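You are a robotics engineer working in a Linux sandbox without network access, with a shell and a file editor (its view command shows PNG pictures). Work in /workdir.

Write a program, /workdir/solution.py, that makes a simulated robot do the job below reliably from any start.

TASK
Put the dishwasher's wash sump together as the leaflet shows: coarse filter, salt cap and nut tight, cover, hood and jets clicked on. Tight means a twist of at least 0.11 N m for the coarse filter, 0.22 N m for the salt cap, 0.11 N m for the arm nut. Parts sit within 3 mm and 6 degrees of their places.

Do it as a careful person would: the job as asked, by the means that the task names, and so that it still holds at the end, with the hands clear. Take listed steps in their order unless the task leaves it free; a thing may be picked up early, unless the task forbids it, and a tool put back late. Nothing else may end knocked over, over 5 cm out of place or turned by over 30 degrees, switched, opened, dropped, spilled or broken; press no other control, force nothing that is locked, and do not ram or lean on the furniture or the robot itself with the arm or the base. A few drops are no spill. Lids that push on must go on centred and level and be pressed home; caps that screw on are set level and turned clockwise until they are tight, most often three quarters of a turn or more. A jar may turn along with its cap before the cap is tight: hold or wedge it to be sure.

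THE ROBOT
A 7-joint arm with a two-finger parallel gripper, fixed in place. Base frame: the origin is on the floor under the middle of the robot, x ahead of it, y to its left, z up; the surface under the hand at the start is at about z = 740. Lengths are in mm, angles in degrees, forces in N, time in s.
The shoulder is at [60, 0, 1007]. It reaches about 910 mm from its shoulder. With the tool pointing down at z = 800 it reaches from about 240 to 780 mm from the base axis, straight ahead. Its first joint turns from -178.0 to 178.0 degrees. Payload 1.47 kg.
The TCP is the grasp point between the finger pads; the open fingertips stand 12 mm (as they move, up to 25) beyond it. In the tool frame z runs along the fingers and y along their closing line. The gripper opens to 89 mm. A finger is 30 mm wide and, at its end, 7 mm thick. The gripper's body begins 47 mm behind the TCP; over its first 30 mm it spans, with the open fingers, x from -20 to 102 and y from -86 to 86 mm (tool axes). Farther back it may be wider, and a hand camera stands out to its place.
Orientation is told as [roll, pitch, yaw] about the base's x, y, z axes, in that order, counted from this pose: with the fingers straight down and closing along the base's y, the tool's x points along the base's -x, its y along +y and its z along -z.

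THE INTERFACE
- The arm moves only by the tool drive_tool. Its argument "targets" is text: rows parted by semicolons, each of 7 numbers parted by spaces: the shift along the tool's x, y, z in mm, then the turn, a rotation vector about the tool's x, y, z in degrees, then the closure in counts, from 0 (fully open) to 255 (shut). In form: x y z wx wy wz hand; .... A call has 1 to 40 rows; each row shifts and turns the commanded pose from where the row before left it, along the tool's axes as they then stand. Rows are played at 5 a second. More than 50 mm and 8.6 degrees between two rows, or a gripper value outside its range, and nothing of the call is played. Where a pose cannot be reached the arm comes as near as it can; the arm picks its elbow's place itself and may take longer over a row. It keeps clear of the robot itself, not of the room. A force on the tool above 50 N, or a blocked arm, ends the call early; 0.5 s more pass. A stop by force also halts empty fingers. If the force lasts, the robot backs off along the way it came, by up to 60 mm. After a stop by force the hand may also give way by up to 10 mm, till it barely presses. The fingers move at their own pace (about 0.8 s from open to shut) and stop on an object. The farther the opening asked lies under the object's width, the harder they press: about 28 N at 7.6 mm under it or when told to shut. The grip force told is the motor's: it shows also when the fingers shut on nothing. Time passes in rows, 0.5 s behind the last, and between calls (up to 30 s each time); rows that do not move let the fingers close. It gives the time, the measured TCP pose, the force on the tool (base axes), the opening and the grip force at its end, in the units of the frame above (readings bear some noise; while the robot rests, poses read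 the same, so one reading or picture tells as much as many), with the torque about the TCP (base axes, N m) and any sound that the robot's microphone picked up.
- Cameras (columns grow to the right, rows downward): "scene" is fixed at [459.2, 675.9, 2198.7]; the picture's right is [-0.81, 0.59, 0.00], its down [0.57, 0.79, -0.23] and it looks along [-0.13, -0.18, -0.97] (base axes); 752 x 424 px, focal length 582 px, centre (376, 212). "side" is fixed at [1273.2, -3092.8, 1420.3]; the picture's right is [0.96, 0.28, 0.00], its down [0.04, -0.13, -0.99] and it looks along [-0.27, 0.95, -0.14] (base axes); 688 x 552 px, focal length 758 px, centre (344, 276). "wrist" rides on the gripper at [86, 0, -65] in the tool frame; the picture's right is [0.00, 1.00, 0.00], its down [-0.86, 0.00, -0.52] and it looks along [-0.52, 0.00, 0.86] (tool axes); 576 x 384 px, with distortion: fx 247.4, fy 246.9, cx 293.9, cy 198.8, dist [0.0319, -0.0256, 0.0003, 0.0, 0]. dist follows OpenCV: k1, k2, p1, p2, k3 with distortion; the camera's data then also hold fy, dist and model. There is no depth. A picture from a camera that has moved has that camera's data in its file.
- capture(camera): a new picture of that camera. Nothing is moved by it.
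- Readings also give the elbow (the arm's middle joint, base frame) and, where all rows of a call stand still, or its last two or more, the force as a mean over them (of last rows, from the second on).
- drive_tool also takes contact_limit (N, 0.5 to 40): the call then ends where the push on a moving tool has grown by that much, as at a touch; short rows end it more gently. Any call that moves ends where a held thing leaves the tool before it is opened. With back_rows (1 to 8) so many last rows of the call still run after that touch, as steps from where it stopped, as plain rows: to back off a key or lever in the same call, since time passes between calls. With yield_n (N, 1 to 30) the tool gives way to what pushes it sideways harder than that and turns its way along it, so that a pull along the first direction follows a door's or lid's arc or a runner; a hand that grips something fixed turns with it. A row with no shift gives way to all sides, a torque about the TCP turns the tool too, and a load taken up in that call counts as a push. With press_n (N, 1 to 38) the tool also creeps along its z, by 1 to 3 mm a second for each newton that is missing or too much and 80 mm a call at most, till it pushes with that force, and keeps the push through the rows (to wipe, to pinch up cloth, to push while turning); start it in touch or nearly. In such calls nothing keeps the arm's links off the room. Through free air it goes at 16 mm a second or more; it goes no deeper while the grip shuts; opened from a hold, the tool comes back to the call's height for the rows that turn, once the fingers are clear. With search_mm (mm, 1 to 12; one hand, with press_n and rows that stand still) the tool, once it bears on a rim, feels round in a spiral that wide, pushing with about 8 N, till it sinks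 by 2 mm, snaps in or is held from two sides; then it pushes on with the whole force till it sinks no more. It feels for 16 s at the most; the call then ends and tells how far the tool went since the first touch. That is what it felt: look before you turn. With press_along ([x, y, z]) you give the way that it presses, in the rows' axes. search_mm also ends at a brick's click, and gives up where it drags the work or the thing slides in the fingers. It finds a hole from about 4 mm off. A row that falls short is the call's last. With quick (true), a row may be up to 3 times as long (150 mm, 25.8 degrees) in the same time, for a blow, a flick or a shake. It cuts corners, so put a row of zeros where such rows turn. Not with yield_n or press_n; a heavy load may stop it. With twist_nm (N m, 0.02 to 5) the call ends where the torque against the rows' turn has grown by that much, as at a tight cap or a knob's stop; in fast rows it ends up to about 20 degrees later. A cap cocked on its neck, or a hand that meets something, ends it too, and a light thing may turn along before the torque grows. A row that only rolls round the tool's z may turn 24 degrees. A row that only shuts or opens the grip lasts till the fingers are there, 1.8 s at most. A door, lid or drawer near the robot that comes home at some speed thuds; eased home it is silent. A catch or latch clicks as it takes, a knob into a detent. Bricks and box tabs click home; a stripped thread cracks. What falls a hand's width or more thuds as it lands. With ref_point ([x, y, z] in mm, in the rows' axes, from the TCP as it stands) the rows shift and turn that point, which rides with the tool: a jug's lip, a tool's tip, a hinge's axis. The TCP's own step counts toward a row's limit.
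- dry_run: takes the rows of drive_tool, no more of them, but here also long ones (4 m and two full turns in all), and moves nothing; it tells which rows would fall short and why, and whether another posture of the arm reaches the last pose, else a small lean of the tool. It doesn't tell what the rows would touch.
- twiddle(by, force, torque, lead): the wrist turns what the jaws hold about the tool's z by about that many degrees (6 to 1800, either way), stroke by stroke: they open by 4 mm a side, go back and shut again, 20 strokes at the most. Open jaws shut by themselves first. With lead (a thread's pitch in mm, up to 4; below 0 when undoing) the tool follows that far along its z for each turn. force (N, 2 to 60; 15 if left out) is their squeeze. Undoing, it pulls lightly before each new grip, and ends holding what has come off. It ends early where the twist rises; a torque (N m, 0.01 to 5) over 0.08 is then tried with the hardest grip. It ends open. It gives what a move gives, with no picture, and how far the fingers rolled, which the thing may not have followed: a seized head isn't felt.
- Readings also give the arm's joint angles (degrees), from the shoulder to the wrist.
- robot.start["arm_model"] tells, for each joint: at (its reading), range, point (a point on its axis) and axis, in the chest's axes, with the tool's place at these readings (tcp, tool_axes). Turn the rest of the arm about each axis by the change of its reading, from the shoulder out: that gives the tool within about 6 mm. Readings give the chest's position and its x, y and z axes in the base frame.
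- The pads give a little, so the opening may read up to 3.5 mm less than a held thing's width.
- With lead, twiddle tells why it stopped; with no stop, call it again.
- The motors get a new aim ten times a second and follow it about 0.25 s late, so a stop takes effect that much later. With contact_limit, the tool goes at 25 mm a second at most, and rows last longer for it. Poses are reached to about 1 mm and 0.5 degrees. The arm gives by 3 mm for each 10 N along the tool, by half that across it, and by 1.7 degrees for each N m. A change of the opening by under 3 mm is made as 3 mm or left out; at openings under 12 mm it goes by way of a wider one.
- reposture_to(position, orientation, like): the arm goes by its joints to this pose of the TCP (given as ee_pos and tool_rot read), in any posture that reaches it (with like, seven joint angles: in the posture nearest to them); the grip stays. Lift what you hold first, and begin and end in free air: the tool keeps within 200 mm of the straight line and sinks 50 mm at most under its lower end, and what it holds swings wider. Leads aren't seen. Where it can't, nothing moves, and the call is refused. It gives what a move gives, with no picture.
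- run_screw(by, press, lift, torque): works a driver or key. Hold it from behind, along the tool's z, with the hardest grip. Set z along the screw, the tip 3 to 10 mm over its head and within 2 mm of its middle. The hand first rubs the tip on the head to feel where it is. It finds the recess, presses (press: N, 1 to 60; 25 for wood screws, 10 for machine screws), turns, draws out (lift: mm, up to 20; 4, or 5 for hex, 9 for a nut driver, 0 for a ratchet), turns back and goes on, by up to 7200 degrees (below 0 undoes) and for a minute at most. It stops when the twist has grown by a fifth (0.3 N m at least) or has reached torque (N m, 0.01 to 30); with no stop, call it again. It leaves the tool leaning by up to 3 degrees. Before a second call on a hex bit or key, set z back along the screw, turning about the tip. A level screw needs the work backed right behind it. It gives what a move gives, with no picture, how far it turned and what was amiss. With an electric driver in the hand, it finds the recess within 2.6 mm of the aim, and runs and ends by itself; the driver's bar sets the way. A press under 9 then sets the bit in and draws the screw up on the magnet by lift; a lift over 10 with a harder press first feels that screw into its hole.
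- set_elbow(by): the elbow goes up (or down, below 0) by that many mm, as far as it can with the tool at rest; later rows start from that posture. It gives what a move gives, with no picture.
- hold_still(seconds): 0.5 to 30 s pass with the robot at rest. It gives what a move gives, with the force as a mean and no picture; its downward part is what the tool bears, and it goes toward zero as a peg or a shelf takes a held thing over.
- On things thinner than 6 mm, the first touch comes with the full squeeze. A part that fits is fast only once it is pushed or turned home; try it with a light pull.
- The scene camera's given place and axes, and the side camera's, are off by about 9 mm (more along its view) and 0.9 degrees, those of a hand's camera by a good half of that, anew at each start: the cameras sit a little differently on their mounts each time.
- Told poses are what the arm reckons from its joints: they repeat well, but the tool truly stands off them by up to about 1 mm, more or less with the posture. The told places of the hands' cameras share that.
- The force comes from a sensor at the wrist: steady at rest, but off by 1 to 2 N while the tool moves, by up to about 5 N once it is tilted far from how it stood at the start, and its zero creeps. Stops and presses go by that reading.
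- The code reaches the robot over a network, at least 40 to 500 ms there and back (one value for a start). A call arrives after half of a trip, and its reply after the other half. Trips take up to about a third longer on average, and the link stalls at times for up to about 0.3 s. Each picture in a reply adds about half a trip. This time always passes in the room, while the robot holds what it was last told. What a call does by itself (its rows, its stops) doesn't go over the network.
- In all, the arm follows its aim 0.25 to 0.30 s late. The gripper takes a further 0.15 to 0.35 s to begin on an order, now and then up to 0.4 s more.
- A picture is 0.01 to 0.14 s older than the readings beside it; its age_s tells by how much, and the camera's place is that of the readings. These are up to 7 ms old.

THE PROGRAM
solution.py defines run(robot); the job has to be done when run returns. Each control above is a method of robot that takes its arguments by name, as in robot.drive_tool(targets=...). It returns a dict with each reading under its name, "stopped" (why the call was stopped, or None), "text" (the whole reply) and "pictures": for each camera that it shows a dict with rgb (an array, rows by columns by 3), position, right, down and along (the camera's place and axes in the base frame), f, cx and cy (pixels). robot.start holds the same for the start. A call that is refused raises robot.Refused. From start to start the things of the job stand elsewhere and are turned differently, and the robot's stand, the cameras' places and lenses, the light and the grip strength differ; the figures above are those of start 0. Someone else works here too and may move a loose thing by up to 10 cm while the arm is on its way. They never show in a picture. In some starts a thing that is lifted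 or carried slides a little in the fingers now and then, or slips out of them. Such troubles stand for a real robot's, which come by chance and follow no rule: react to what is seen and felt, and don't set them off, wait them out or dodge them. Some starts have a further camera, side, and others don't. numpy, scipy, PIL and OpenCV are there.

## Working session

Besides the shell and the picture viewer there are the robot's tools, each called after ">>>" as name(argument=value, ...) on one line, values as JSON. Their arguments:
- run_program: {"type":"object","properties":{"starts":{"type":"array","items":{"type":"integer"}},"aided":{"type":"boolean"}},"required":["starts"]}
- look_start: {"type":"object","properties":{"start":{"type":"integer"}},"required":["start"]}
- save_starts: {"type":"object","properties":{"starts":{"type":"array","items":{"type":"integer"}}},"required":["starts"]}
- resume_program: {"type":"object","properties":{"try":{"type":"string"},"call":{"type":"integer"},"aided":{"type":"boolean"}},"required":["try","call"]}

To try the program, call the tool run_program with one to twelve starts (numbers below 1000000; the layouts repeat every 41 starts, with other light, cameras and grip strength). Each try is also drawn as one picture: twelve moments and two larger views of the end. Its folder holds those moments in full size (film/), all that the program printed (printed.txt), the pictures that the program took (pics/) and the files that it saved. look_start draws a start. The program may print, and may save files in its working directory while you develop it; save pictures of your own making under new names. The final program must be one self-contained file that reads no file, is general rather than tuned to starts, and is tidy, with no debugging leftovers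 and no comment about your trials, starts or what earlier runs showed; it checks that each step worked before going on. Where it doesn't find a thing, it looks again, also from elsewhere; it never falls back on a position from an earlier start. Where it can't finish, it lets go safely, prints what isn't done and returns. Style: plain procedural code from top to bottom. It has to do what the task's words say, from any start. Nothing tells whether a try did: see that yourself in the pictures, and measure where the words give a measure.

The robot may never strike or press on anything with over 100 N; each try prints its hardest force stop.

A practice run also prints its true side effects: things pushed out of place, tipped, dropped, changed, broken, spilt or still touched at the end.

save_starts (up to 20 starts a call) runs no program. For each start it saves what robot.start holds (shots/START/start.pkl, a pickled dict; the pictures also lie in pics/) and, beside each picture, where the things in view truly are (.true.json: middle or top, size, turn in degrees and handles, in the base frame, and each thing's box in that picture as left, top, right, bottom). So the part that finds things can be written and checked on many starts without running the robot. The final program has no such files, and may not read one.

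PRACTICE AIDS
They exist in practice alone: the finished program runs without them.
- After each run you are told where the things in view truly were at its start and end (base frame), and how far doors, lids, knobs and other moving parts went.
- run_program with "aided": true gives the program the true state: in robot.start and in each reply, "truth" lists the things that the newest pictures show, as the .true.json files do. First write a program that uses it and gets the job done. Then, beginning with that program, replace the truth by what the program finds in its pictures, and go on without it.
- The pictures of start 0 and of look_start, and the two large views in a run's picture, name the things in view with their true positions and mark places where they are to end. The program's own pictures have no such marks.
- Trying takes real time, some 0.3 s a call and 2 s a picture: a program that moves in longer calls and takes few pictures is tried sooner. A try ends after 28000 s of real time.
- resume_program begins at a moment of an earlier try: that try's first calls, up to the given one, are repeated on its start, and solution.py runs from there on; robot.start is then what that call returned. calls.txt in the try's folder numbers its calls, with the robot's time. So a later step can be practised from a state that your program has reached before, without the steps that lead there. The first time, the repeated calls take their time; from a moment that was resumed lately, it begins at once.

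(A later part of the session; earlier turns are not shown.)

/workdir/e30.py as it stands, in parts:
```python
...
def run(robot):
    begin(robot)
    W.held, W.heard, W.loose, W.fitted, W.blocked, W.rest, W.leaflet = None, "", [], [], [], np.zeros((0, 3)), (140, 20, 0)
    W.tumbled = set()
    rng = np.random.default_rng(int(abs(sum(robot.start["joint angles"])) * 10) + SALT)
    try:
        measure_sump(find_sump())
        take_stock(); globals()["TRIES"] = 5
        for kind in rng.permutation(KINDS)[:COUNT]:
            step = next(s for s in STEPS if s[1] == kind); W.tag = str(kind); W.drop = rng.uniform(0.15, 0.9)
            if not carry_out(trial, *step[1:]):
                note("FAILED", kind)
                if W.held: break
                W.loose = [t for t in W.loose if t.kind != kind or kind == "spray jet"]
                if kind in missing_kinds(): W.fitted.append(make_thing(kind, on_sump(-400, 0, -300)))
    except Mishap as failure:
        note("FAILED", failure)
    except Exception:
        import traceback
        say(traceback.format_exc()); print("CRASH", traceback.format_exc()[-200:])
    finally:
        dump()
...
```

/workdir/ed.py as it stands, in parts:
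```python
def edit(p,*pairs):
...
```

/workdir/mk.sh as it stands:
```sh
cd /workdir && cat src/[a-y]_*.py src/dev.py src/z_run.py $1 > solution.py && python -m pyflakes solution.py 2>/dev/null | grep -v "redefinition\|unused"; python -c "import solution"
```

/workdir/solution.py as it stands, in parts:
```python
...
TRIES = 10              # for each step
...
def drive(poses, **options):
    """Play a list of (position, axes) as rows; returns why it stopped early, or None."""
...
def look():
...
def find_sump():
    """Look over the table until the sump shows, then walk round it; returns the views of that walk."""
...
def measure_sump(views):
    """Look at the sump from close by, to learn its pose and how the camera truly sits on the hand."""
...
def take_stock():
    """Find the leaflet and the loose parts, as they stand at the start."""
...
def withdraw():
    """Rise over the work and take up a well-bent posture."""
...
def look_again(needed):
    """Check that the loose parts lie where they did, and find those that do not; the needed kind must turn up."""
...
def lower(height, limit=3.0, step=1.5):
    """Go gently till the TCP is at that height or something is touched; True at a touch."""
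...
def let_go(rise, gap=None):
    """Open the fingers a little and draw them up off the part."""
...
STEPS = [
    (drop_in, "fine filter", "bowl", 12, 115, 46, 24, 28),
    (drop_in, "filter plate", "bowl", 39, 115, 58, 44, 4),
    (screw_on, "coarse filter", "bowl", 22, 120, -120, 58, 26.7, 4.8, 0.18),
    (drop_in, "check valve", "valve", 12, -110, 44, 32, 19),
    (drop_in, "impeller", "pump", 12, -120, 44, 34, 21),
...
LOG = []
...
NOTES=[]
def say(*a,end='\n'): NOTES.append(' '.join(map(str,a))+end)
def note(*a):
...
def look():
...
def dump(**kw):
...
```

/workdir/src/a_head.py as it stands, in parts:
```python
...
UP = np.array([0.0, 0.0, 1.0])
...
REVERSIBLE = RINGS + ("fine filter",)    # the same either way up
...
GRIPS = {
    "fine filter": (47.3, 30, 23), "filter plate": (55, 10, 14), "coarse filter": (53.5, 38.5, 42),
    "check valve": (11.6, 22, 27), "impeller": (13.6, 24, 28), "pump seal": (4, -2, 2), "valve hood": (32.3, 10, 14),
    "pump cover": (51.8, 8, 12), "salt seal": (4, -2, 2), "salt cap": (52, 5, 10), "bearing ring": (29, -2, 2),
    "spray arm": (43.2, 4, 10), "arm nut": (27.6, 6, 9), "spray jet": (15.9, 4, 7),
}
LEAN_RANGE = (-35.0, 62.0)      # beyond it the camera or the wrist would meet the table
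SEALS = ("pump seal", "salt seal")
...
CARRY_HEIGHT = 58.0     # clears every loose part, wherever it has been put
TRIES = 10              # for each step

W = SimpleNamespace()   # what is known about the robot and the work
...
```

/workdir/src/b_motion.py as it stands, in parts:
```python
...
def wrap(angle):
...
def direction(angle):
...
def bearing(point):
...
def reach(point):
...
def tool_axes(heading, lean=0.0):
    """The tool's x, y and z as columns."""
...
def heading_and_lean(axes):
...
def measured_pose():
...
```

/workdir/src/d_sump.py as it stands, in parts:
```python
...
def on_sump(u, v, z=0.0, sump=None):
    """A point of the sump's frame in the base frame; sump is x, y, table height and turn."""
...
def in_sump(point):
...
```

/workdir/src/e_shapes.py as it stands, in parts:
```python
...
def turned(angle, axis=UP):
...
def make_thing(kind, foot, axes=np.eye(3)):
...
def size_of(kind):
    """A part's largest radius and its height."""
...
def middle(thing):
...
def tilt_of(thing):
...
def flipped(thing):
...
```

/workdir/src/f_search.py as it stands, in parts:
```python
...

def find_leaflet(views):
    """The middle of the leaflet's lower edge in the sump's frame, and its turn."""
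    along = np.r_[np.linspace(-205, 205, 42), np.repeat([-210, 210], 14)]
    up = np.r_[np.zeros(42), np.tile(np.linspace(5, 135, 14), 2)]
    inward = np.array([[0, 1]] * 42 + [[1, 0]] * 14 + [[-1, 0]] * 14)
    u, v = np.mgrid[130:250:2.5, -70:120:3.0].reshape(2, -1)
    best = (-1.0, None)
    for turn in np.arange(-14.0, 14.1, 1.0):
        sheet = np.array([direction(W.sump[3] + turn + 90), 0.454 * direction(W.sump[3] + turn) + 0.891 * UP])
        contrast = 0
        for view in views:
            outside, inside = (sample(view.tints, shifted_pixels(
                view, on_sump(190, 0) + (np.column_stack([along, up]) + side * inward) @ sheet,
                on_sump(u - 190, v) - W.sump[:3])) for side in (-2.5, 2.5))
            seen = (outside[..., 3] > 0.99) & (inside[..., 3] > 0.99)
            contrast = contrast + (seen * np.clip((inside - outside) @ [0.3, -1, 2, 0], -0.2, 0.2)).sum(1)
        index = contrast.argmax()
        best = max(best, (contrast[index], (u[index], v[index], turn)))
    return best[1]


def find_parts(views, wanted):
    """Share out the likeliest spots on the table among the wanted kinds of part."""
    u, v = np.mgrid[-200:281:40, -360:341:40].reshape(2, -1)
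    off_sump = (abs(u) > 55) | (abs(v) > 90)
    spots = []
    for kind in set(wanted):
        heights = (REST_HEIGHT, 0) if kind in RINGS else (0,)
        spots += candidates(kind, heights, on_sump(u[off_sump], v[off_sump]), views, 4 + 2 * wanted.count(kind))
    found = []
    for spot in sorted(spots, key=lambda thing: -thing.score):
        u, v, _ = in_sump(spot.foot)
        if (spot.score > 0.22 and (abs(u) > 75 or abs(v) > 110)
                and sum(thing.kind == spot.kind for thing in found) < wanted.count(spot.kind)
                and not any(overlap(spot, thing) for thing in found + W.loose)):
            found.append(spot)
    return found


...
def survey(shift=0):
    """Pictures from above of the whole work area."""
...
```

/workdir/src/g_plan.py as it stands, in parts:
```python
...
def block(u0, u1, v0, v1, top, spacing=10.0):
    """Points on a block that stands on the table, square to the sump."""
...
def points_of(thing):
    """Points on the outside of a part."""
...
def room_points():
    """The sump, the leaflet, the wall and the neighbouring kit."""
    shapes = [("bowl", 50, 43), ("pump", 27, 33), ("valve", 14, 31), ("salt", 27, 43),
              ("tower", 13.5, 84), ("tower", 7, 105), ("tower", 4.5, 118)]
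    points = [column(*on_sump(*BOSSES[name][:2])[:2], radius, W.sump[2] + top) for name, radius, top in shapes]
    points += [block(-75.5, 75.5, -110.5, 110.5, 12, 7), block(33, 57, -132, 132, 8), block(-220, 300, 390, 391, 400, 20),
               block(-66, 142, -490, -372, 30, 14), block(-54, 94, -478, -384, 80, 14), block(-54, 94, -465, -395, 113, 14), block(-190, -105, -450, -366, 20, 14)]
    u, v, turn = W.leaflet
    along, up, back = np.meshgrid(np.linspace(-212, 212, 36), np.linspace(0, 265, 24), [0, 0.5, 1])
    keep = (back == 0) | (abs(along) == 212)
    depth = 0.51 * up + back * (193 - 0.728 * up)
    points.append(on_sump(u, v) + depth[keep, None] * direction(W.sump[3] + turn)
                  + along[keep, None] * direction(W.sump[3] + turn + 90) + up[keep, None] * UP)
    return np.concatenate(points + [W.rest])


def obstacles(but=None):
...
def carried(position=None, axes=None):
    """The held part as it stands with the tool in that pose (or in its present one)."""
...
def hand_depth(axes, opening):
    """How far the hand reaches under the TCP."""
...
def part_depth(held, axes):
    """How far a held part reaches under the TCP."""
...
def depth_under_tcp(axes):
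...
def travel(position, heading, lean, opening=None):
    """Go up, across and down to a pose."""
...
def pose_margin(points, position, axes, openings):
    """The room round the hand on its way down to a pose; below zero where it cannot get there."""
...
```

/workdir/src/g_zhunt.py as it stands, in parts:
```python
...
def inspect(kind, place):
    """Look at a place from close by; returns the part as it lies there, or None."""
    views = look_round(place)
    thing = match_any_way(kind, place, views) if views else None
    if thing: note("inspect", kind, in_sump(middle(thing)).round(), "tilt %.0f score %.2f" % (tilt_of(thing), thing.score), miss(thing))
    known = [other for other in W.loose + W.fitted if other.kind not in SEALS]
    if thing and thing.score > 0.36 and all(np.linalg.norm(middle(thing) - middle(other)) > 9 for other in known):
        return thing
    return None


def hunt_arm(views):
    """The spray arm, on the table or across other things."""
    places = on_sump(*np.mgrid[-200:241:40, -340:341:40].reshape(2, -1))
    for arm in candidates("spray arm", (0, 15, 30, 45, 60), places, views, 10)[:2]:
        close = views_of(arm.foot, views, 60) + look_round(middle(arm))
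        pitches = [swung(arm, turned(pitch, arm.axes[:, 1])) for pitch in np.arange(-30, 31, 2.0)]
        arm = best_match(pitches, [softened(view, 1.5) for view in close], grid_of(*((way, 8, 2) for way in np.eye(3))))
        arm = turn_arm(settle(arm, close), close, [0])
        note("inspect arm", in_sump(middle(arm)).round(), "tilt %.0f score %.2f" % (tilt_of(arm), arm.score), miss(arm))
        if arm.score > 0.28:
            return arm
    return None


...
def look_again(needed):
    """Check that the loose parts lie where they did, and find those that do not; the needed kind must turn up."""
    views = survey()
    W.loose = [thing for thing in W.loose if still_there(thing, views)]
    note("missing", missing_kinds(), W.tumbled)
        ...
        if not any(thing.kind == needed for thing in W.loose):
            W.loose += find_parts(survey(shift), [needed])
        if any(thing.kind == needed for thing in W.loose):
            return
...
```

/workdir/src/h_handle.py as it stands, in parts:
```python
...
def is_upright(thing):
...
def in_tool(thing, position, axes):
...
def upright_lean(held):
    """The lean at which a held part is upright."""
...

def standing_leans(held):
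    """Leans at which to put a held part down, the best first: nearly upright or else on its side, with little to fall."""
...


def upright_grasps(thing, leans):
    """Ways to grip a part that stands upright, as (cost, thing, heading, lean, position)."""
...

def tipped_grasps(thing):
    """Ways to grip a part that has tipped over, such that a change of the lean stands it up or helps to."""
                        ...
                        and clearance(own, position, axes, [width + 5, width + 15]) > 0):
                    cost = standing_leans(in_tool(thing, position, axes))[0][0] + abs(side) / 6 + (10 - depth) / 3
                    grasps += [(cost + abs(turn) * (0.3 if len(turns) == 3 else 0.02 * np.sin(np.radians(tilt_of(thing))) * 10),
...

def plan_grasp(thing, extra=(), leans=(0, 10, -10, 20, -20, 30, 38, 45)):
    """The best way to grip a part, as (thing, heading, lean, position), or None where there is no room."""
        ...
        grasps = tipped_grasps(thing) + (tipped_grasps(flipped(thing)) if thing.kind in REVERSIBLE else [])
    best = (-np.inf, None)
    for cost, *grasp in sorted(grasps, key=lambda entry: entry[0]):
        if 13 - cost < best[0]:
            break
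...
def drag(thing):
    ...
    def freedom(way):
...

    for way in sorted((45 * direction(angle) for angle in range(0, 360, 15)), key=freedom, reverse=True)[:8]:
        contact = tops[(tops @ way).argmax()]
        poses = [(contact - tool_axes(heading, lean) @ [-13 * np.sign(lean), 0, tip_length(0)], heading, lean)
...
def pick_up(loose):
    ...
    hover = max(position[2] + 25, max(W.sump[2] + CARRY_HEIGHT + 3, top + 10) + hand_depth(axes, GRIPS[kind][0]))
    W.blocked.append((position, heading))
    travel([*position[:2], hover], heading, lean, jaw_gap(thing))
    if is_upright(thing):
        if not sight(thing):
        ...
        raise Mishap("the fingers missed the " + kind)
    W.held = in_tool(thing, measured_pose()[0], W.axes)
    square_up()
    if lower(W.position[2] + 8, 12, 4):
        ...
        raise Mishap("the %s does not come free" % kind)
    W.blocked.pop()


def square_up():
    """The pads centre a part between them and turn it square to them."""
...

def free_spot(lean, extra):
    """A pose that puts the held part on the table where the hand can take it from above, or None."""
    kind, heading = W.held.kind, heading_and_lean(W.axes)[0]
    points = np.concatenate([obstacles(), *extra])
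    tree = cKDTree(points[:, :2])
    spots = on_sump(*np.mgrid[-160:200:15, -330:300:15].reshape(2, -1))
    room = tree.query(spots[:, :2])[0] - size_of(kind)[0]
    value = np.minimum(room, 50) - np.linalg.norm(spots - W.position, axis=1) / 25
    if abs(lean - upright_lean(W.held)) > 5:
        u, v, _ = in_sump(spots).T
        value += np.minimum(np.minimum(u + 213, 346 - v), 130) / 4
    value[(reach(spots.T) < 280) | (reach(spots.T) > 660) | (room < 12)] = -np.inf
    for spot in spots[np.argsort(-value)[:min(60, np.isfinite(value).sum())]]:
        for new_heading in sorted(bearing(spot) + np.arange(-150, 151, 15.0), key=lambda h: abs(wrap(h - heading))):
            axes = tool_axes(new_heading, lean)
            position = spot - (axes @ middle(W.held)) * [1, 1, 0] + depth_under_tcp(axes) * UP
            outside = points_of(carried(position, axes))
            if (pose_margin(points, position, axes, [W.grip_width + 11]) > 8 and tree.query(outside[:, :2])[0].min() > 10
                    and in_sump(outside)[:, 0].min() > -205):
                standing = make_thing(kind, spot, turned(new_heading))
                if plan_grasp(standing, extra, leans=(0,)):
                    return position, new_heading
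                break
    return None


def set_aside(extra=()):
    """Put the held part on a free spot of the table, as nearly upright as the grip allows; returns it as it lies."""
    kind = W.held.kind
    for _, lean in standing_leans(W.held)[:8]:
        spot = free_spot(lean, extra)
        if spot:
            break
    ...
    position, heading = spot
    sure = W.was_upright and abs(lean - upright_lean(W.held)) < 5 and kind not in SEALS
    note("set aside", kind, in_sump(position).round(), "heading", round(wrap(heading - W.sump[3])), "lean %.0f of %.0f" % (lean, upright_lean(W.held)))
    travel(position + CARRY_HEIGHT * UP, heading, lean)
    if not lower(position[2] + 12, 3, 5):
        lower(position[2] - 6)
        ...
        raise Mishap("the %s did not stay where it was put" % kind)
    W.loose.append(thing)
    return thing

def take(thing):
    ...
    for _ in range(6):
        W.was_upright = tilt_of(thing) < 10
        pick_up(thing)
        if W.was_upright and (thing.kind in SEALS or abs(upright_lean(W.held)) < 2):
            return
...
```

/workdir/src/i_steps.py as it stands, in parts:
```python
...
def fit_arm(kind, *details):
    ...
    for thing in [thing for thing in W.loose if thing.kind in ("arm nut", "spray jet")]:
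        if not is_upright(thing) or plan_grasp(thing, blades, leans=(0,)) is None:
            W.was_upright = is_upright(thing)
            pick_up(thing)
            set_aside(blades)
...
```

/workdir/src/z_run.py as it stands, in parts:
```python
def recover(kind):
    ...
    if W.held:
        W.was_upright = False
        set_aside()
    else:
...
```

```bash
cd /workdir; ls runs | tail -30; cut -c1-200 runs/030_start14/notes.txt | grep -v "likely\|flip" | tail -42
```

```text
027_start15
027_start16
027_start17
027_start3
027_start6
027_start7
027_start9
028_start0
028_start11
028_start9
029_start0
029_start1
029_start10
029_start2
029_start3
029_start4
029_start5
029_start6
029_start7
029_start8
030_start11
030_start12
030_start13
030_start14
030_start15
030_start16
030_start17
030_start18
030_start19
030_start9
[1130] pick arm nut [  38. -307.   15.] tilt 92 heading 70 lean -7
[1146] set aside arm nut [  36. -313.   29.] heading 70 lean -9 of -100
[1178] inspect arm nut [  34. -315.   14.] tilt 93 score 0.53 TRUE[ 1.   0.5 -0.4] t90
[1178] pick arm nut [  37. -307.   15.] tilt 93 heading 70 lean -7
[1193] set aside arm nut [  36. -313.   29.] heading 70 lean -9 of -100
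[1225] inspect arm nut [  34. -316.   14.] tilt 93 score 0.53 TRUE[ 0.3  1.  -0.4] t90
[1225] pick arm nut [  37. -307.   15.] tilt 93 heading 69 lean -7
[1243] set aside arm nut [  36. -313.   29.] heading 70 lean -9 of -100
[1275] inspect arm nut [  34. -316.   14.] tilt 93 score 0.54 TRUE[ 1.1  1.1 -0.4] t90
[1275] LOST the arm nut does not stand up
[1315] missing [] {'arm nut', 'valve hood'}
[1315] pick arm nut [  37. -307.   15.] tilt 93 heading 70 lean -7
[1332] set aside arm nut [  36. -312.   29.] heading 70 lean -9 of -100
[1366] inspect arm nut [  34. -316.   14.] tilt 93 score 0.54 TRUE[ 1.1  1.  -0.4] t90
[1366] pick arm nut [  37. -307.   15.] tilt 93 heading 70 lean -7
[1381] set aside arm nut [  36. -313.   28.] heading 70 lean -9 of -100
[1413] inspect arm nut [  34. -315.   14.] tilt 93 score 0.53 TRUE[ 1.4  0.8 -0.4] t90
[1413] pick arm nut [  37. -307.   15.] tilt 93 heading 68 lean -7
[1429] set aside arm nut [  36. -313.   28.] heading 70 lean -9 of -100
[1461] inspect arm nut [  34. -315.   14.] tilt 92 score 0.53 TRUE[ 0.4  0.7 -0.4] t90
[1461] pick arm nut [  37. -307.   15.] tilt 92 heading 70 lean -7
[1476] set aside arm nut [  36. -313.   29.] heading 70 lean -9 of -100
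[1508] inspect arm nut [  34. -316.   14.] tilt 93 score 0.50 TRUE[ 1.   1.  -0.4] t90
[1508] pick arm nut [  37. -307.   15.] tilt 93 heading 72 lean -7
[1524] set aside arm nut [  36. -313.   28.] heading 70 lean -9 of -100
[1557] inspect arm nut [  35. -314.   14.] tilt 90 score 0.52 TRUE[-0.2 -0.3 -0.1] t90
[1557] pick arm nut [  31. -323.   14.] tilt 90 heading 69 lean -28
[1573] set aside arm nut [  70. -299.   25.] heading -109 lean 62 of 62
[1610] inspect arm nut [  65. -316.    9.] tilt 180 score 0.64 TRUE[0.9 0.4 0. ] t180
[1610] LOST the arm nut does not stand up
[1610] FAILED arm nut
[1610] pick pump cover [192. 293.   0.] tilt 0 heading 157 lean 0
[1620] sight pump cover 0.7 TRUE[-0.3  0.   0. ] t0
[1639] DROPPED pump cover [-44. -26. 119.]
[1642] LOST the pump cover slipped out of the fingers
[1683] missing ['pump cover'] {'arm nut', 'valve hood', 'pump cover'}
[1699] inspect pump cover [106. 179.  13.] tilt 0 score 0.72 TRUE[0.  0.8 0. ] t0
[1699] pick pump cover [106. 179.   0.] tilt 0 heading 41 lean 0
[1705] sight pump cover 0.64 TRUE[0.1 0.2 0. ] t0
[1722] in hand 0.54 -> 0.59 False [-1.   0.   0.5] tilt 0 52.0 TRUE[-0.2  1.   0.1] t0 TRUE[-0.8  0.2  0.6] t0
[1722] set aside pump cover [140. 195.  31.] heading -129 lean 0 of 0
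[1735] RECOVERED pump cover [([140.0, 197.0, 13.0], 0)]
```

```bash
cd /workdir; cut -c1-230 runs/030_start18/notes.txt | grep -v "likely\|flip" | tail -40; cat off.py
```

```text
[619] inspect salt cap [ 97. 246.  31.] tilt 5 score 0.51 TRUE[  25.3 -676.4 -760.7] t180
[619] drag salt cap [132. 160.  51.] 30 20 1.9787163961608094
[638] LOST there was no room to grip the salt cap
[638] FAILED salt cap
[638] pick spray jet [-94. -20.   0.] tilt 0 heading 4 lean 0
[641] sight spray jet 0.66 TRUE[ 1.6 -1.1  0. ] t0
[656] DROPPED spray jet [ 33. -18. 161.]
[659] LOST the spray jet slipped out of the fingers
[692] missing ['spray jet'] {'salt cap', 'spray jet'}
[714] inspect spray jet [ -4. -16.  20.] tilt 2 score 0.53 TRUE[ 1.3 -0.5  0.1] t0
[714] LOST there was no room to grip the spray jet
[756] missing [] {'salt cap', 'spray jet'}
[756] LOST there was no room to grip the spray jet
[795] missing [] {'salt cap', 'spray jet'}
[795] LOST there was no room to grip the spray jet
[833] missing [] {'salt cap', 'spray jet'}
[833] LOST there was no room to grip the spray jet
[833] FAILED spray jet
[833] pick fine filter [ 96. 246.   0.] tilt 0 heading 24 lean 10
[842] sight fine filter 0.79 TRUE[ 1.9 -0.6  0.2] t0
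[853] set aside fine filter [-157.  256.   56.] heading 22 lean 10 of 10
[856] DROPPED fine filter [-158.  256.  115.]
[859] LOST the fine filter slipped out of the fingers
[893] missing ['fine filter'] {'salt cap', 'fine filter', 'spray jet'}
[918] inspect fine filter [ -2. 221.  29.] tilt 76 score 0.66 TRUE[ 1.3 -0.4  0.3] t75
[918] pick fine filter [ 16. 235.  23.] tilt 76 heading -131 lean -14
[950] set aside fine filter [-169.  262.   29.] heading -38 lean 61 of 61
[950] NARROW WAY 8.294285816919825 True False
[963] STOP stopped in row 3: the arm was blocked (hand on something outside); the 47.6 [154.2, 397.6, 975.0] [0.5, 0.3, -0.4]
[963] LOST the arm was stopped: stopped in row 3: the arm was blocked (hand on something outside); the commanded pose is now the measured one
[965] set aside fine filter [-169.  262.   29.] heading -38 lean 61 of 61
[966] STOP stopped in row 3: the arm was blocked; the commanded pose is now the m 47.6 [149.9, 411.3, 952.8] [-0.3, 0.8, 0.2]
[966] LOST the arm was stopped: stopped in row 3: the arm was blocked; the commanded pose is now the measured one
[968] set aside fine filter [-169.  262.   29.] heading -38 lean 61 of 61
[970] STOP stopped in row 2: the arm was blocked (hand on something outside); the 47.6 [158.3, 404.6, 953.0] [0.3, 0.5, -0.1]
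[970] LOST the arm was stopped: stopped in row 2: the arm was blocked (hand on something outside); the commanded pose is now the measured one
[972] set aside fine filter [-169.  262.   29.] heading -38 lean 61 of 61
[974] STOP stopped in row 3: the arm was blocked; the commanded pose is now the m 47.6 [163.0, 409.8, 933.0] [0.2, 0.4, -0.4]
[974] LOST the arm was stopped: stopped in row 3: the arm was blocked; the commanded pose is now the measured one
[974] FAILED fine filter
import glob,pickle,json,sys,time
exec(''.join(open(f).read() for f in sorted(glob.glob('/workdir/src/[a-y]_*.py'))))
exec(open('/workdir/src/dev.py').read())
from mont import mont
def load(d):
    D=pickle.load(open(d+'/log.pkl','rb')); W.mount=D['mount'];W.sump=D['sump']
    return [SimpleNamespace(e=e,tag=e['tag'],state=e.get('state'),truth=e['truth'],clock=e['reading']['clock'],index=i) for i,e in enumerate(D['log'])]
def full(x):
    e=x.e; W.reading=e['reading']; p=dict(e['picture']); p['rgb']=cv2.imdecode(p['rgb'],1); v=make_view(p)
    v.tag,v.state,v.truth,v.clock,v.index=x.tag,x.state,x.truth,x.clock,x.index
    return add_tints(v,x.state.get('table') if 'look_down' not in x.tag else None)
def restore(x):
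    import copy
    for k,y in copy.deepcopy(x.state).items():
        if k not in ('mount','sump'): setattr(W,k,y)
    W.reading=x.e['reading']; W.truth=x.truth
def back(v,px,z):
    axes,place=camera(v); K=np.array([[v.focal[0],0,v.centre[0]],[0,v.focal[1],v.centre[1]],[0,0,1]])
    n=cv2.undistortPoints(np.array([[px]],float),K,v.dist)[0,0]; d=np.r_[n,1]@axes
    return place+d*(W.sump[2]+z-place[2])/d[2]
def overlay(v,things,centre=None,k=3.2,half=50,dots=True):
    c=project(v,middle(things[0]) if centre is None else centre); x0,y0=int(c[0])-half,int(c[1])-half
    I=cv2.warpAffine(v.rgb[...,::-1],np.array([[k,0,-k*x0],[0,k,-k*y0]],float),(int(2*half*k),)*2,flags=cv2.INTER_CUBIC); I=(255*(I/255)**0.7).astype(np.uint8)
    for t in things if dots else []:
        for q in project(v,outline(t,v)[0]): cv2.circle(I,tuple(np.round((q-[x0,y0])*k*16).astype(int)),12,(0,0,255) if 'pump seal' not in t.kind else (255,255,0),-1,cv2.LINE_AA,4)
    return I
```

View /workdir/start0/pics/000_scene.png

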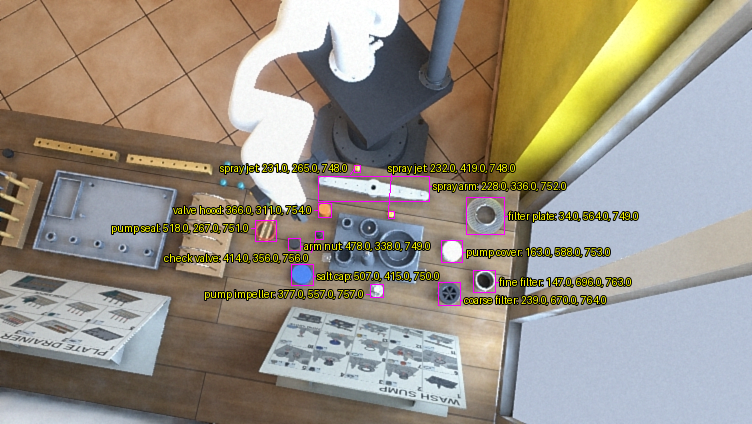

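```bash
cd /workdir; ls runs/030_start18 runs/030_start18/film; head -3 runs/030_start18/notes.txt | cut -c1-200; cat runs/030_start18/printed.txt | tail -5
```

```text
runs/030_start18:
calls.txt
film
film.png
log.pkl
notes.txt
pics
printed.txt
solution.py

runs/030_start18/film:
00_0s.png
01_27s.png
02_82s.png
03_104s.png
04_165s.png
05_235s.png
06_295s.png
07_413s.png
08_529s.png
09_666s.png
10_916s.png
11_974s.png
[7] sump score (0.61017644, array([414., 426., 740.,  46.]))
[76] sump [418.21 433.87 740.    45.28] mount [ -0.33  -0.17  -0.25  -0.42  -3.46 -14.43] agreement 0.7059027777777778
[104] leaflet (182.5, -67.0, -1.0) [('impeller', [61.0, 321.0, 0.0], 0.42)] 16
[963] LOST the arm was stopped: stopped in row 3: the arm was blocked (hand on something outside); the command
[966] LOST the arm was stopped: stopped in row 3: the arm was blocked; the commanded pose is now the measured
[970] LOST the arm was stopped: stopped in row 2: the arm was blocked (hand on something outside); the command
[974] LOST the arm was stopped: stopped in row 3: the arm was blocked; the commanded pose is now the measured
[974] FAILED fine filter
```

View /workdir/runs/030_start18/film/11_974s.png

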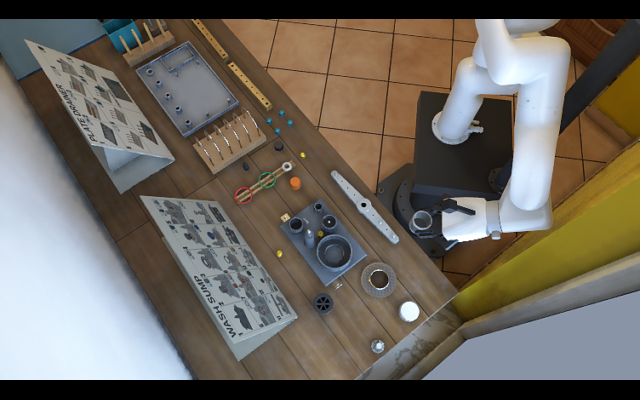

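```bash
cd /workdir; for d in runs/02[0-8]_start*; do [ -f $d/notes.txt ] && grep -H -B2 "slipped out" $d/notes.txt | cut -c1-260; done | head -60; cat ed.py
```

```text
runs/024_start0/notes.txt-[296] seal heading -84.92104554768369
runs/024_start0/notes.txt-[298] STOP stopped in row 3: the held thing left the tool; the commanded pose is  0.0 [496.8, 281.8, 841.9] [0.3, -0.1, -0.5]
runs/024_start0/notes.txt:[298] LOST the pump seal slipped out of the fingers
runs/026_start11/notes.txt-[122] set aside fine filter [-65. 180.   0.]
runs/026_start11/notes.txt-[125] STOP stopped in row 3: the held thing left the tool; the commanded pose is  0.0 [191.9, 627.2, 855.7] [-0.4, 0.0, -0.4]
runs/026_start11/notes.txt:[125] LOST the fine filter slipped out of the fingers
def edit(p,*pairs):
    p='/workdir/src/'+p; s=open(p).read()
    for a,b in pairs:
        if isinstance(a,tuple):
            i=s.index(a[0]); j=s.index(a[1],i) if a[1] else len(s); s=s[:i]+b+s[j:]
        else:
            assert a in s,(p,a); s=s.replace(a,b)
    open(p,'w').write(s)
```

```bash
cd /workdir; cat > x2.py <<'EOF'
from ed import edit
edit('g_plan.py', ("block(-220, 300, 390, 391, 400, 20),", "block(-700, 300, 390, 391, 560, 25),"))
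edit('h_handle.py',
 (("def standing_leans(held):", "def upright_grasps"), '''def standing_leans(held, tilt_before):
    """Leans at which to put a held part down, as (cost, lean): nearly upright or else on its side, with little to fall."""
    ideal, choices = upright_lean(held), []
    on_side = NO_HEADWAY if tilt_before < 125 else 12
    for lean in {np.clip(ideal + step, *LEAN_RANGE) for step in np.arange(-126, 127, 7.0)}:
        axes = tool_axes(0, lean)
        fall = max(0.0, hand_depth(axes, GRIPS[held.kind][0]) - part_depth(held, axes))
        tilt = abs(ideal - lean)
        choices.append(((tilt / 4 if tilt < 30 else on_side + abs(tilt - 90) / 3) + fall, lean))
    return sorted(choices)


'''),
 ("cost = standing_leans(in_tool(thing, position, axes))[0][0] + abs(side) / 6 + (10 - depth) / 3",
  "cost = abs(side) / 6 + (10 - depth) / 3\n                    cost += standing_leans(in_tool(thing, position, axes), tilt_of(thing))[0][0]"),
 (("def plan_grasp(", "    best = (-np.inf, None)"), '''def plan_grasp(thing, extra=(), easy=False):
    """The best way to grip a part, as (thing, heading, lean, position), or None where there is no room.

    An easy grasp is straight from above, or stands a tipped part up."""
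    points = np.concatenate([obstacles(but=thing), *extra])
    points = points[np.linalg.norm(points[:, :2] - thing.foot[:2], axis=1) < 400]
    if is_upright(thing):
        grasps = upright_grasps(thing, (0,) if easy else (0, 10, -10, 20, -20, 30, 38, 45))
    else:
        grasps = tipped_grasps(thing) + (tipped_grasps(flipped(thing)) if thing.kind in REVERSIBLE else [])
'''),
 ("        if 13 - cost < best[0]:", "        if 13 - cost < best[0] or (easy and cost > NO_HEADWAY):"),
 ("    W.held = in_tool(thing, measured_pose()[0], W.axes)\n    square_up()", "    W.held, W.picked_tilt = in_tool(thing, measured_pose()[0], W.axes), tilt_of(thing)\n    square_up()"),
 (("def free_spot(", "def set_aside"), '''def free_spot(lean, extra):
    """A pose that puts the held part on the table where it is easy to take again, or None."""
    kind, heading, tilt = W.held.kind, heading_and_lean(W.axes)[0], abs(lean - upright_lean(W.held))
    points = np.concatenate([obstacles(), *extra])
    tree = cKDTree(points[:, :2])
    spots = on_sump(*np.mgrid[-160:200:15, -330:300:15].reshape(2, -1))
    room = tree.query(spots[:, :2])[0] - size_of(kind)[0]
    value = np.minimum(room, 50) - np.linalg.norm(spots - W.position, axis=1) / 25
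    if tilt > 5:
        u, v, _ = in_sump(spots).T
        value += np.minimum(np.minimum(u + 213, 346 - v), 130) / 2
    for place, _ in W.blocked:
        value -= 40 * (np.linalg.norm(spots[:, :2] - place[:2], axis=1) < 50)
    value[(reach(spots.T) < 280) | (reach(spots.T) > 660) | (room < 12)] = -np.inf
    trials = 0
    for spot in spots[np.argsort(-value)[:min(80, np.isfinite(value).sum())]]:
        for new_heading in sorted(bearing(spot) + np.arange(-150, 151, 15.0), key=lambda h: abs(wrap(h - heading))):
            axes = tool_axes(new_heading, lean)
            position = spot - (axes @ middle(W.held)) * [1, 1, 0] + depth_under_tcp(axes) * UP
            lying = carried(position, axes)
            outside = points_of(lying)
            if (pose_margin(points, position, axes, [W.grip_width + 11]) > 8 and tree.query(outside[:, :2])[0].min() > 10
                    and in_sump(outside)[:, 0].min() > -205):
                trials += tilt > 30
                if trials > 40 or plan_grasp(lying if tilt > 30 else make_thing(kind, spot, turned(new_heading)), extra, True):
                    return position, new_heading
                if tilt <= 30:
                    break
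    return None


'''),
 ("def set_aside(extra=()):", "def set_aside(extra=(), firm=True):"),
 ("standing_leans(W.held)[:8]", "standing_leans(W.held, W.picked_tilt)[:8]"),
 ("sure = W.was_upright and abs(", "sure = firm and W.picked_tilt < 10 and abs("),
 ("    travel(position + CARRY_HEIGHT * UP, heading, lean)\n", "    W.blocked.append((position, heading))\n    travel(position + CARRY_HEIGHT * UP, heading, lean)\n"),
 ("    W.loose.append(thing)\n    return thing", "    W.blocked.pop()\n    W.loose.append(thing)\n    return thing"),
 ("        W.was_upright = tilt_of(thing) < 10\n", ""),
 ("if W.was_upright and (thing.kind", "if W.picked_tilt < 10 and (thing.kind"),
 ("    for way in sorted((45 * direction(angle) for angle in range(0, 360, 15)), key=freedom, reverse=True)[:8]:\n",
  "    ways = sorted((direction(angle) for angle in range(0, 360, 15)), key=lambda way: -freedom(45 * way))[:8]\n    for way in [length * way for length in (45, 22) for way in ways]:\n"),
)
edit('i_steps.py', ("plan_grasp(thing, blades, leans=(0,))", "plan_grasp(thing, blades, easy=True)"), ("            W.was_upright = is_upright(thing)\n", ""))
edit('z_run.py', ("        W.was_upright = False\n        set_aside()", "        set_aside(firm=False)"))
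edit('a_head.py', ("TRIES = 10 ", "NO_HEADWAY = 28.0       # the cost of a grasp that leaves a part on its side\nTRIES = 10 "))
edit('g_zhunt.py', (("    known = [other", "def hunt_arm"), '''    return thing if thing and thing.score > 0.36 and not mistaken(thing) else None


'''))
edit('f_search.py', ("def find_leaflet(views):", '''def mistaken(thing):
    """Whether a match rests on the edges of a part that is known to be there."""
    own = points_of(thing)
    return any((cKDTree(points_of(other)).query(own)[0] < 4.5).mean() > 0.42 or np.linalg.norm(middle(thing) - middle(other)) < 9
               for other in W.loose + W.fitted if other.kind not in SEALS)


def find_leaflet(views):'''),
 ("def find_parts(views, wanted):", "def find_parts(views, wanted, least=0.22):"), ("(spot.score > 0.22 and", "(spot.score > least and"))
edit('g_zhunt.py', ("find_parts(survey(shift), [needed])", "find_parts(survey(shift), [needed], 0.3)"))
EOF
python x2.py; sed -i 's/    W.was_upright = True\n//; /W.was_upright = True/d' e30.py; grep -n was_upright src/*.py e30.py; sh mk.sh
```

```text
(no output)
```

```bash
cd /workdir; cat > src/z_run.py <<'EOF'


# ---------------------------------------------------------------- the job

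def get_clear():
    """After a mishap: take up the pose that the arm truly has, and rise off the work."""
    W.position, W.axes = measured_pose()
    drive(6 * [(W.position, W.axes)])
    if W.position[2] < W.sump[2] + 170:
        lower(W.position[2] + 30, 15, 5)


def recover(kind):
    """Get the hand free and learn where the parts are."""
    get_clear()
    if W.held:
        set_aside(firm=False)
    else:
        withdraw()
        look_again(kind)


def carry_out(fit, kind, *details):
    """Do one step of the leaflet, with further tries after mishaps."""
    W.tag = kind
    for attempt in range(TRIES):
        try:
            if attempt:
                recover(kind)
            W.fitted.append(fit(kind, *details))
            return
        except (Mishap, W.robot.Refused) as mishap:
            note("LOST", mishap)
            if isinstance(mishap, NotFound) or attempt == TRIES - 1:
                raise


def finish():
    """Put down what is still in the hand, and leave the hand clear of the work."""
    for attempt in range(3):
        try:
            if attempt:
                get_clear()
            if W.held and attempt == 2:
                lower(W.sump[2] + depth_under_tcp(W.axes), 3, 4)
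                let_go(40)
            elif W.held:
                set_aside(firm=False)
            withdraw()
            return
        except (Mishap, W.robot.Refused):
            continue


def run(robot):
    vars(W).update(robot=robot, reading=robot.start, closure=0, mount=np.zeros(6), sump=None, held=None, heard="",
                   loose=[], fitted=[], tumbled=set(), blocked=[], rest=np.zeros((0, 3)), leaflet=(140, 20, 0))
    W.position, W.axes = measured_pose()
    try:
        measure_sump(find_sump())
        take_stock()
        for step in STEPS:
            carry_out(*step)
    except (Mishap, robot.Refused) as failure:
        print("Stopped: %s. Not fitted: %s." % (failure, ", ".join(step[1] for step in STEPS[len(W.fitted):])))
    if W.sump is not None:
        finish()
EOF
cat > src/zz_dev.py <<'EOF'


true_run = run
def run(robot):
    LOG.clear(); NOTES.clear(); W.tag = ''
    try:
        true_run(robot)
        note("END", len(W.fitted)); look()
    except Exception:
        import traceback
        say(traceback.format_exc()); print("CRASH", traceback.format_exc()[-200:])
    finally:
        dump()
EOF
sed -i 's#src/z_run.py \$1#src/z_run.py src/zz_dev.py $1#' mk.sh
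python - <<'EOF'
s=open('/workdir/e30.py').read()
s=s.replace('''            if not carry_out(trial, *step[1:]):
''','''            try: carry_out(trial, *step[1:])
            except (Mishap, W.robot.Refused):
''')
open('/workdir/e30.py','w').write(s)
EOF
sh mk.sh; tail -20 solution.py | head -8
```

```text
        take_stock()
        for step in STEPS:
            carry_out(*step)
    except (Mishap, robot.Refused) as failure:
        print("Stopped: %s. Not fitted: %s." % (failure, ", ".join(step[1] for step in STEPS[len(W.fitted):])))
    if W.sump is not None:
        finish()
```

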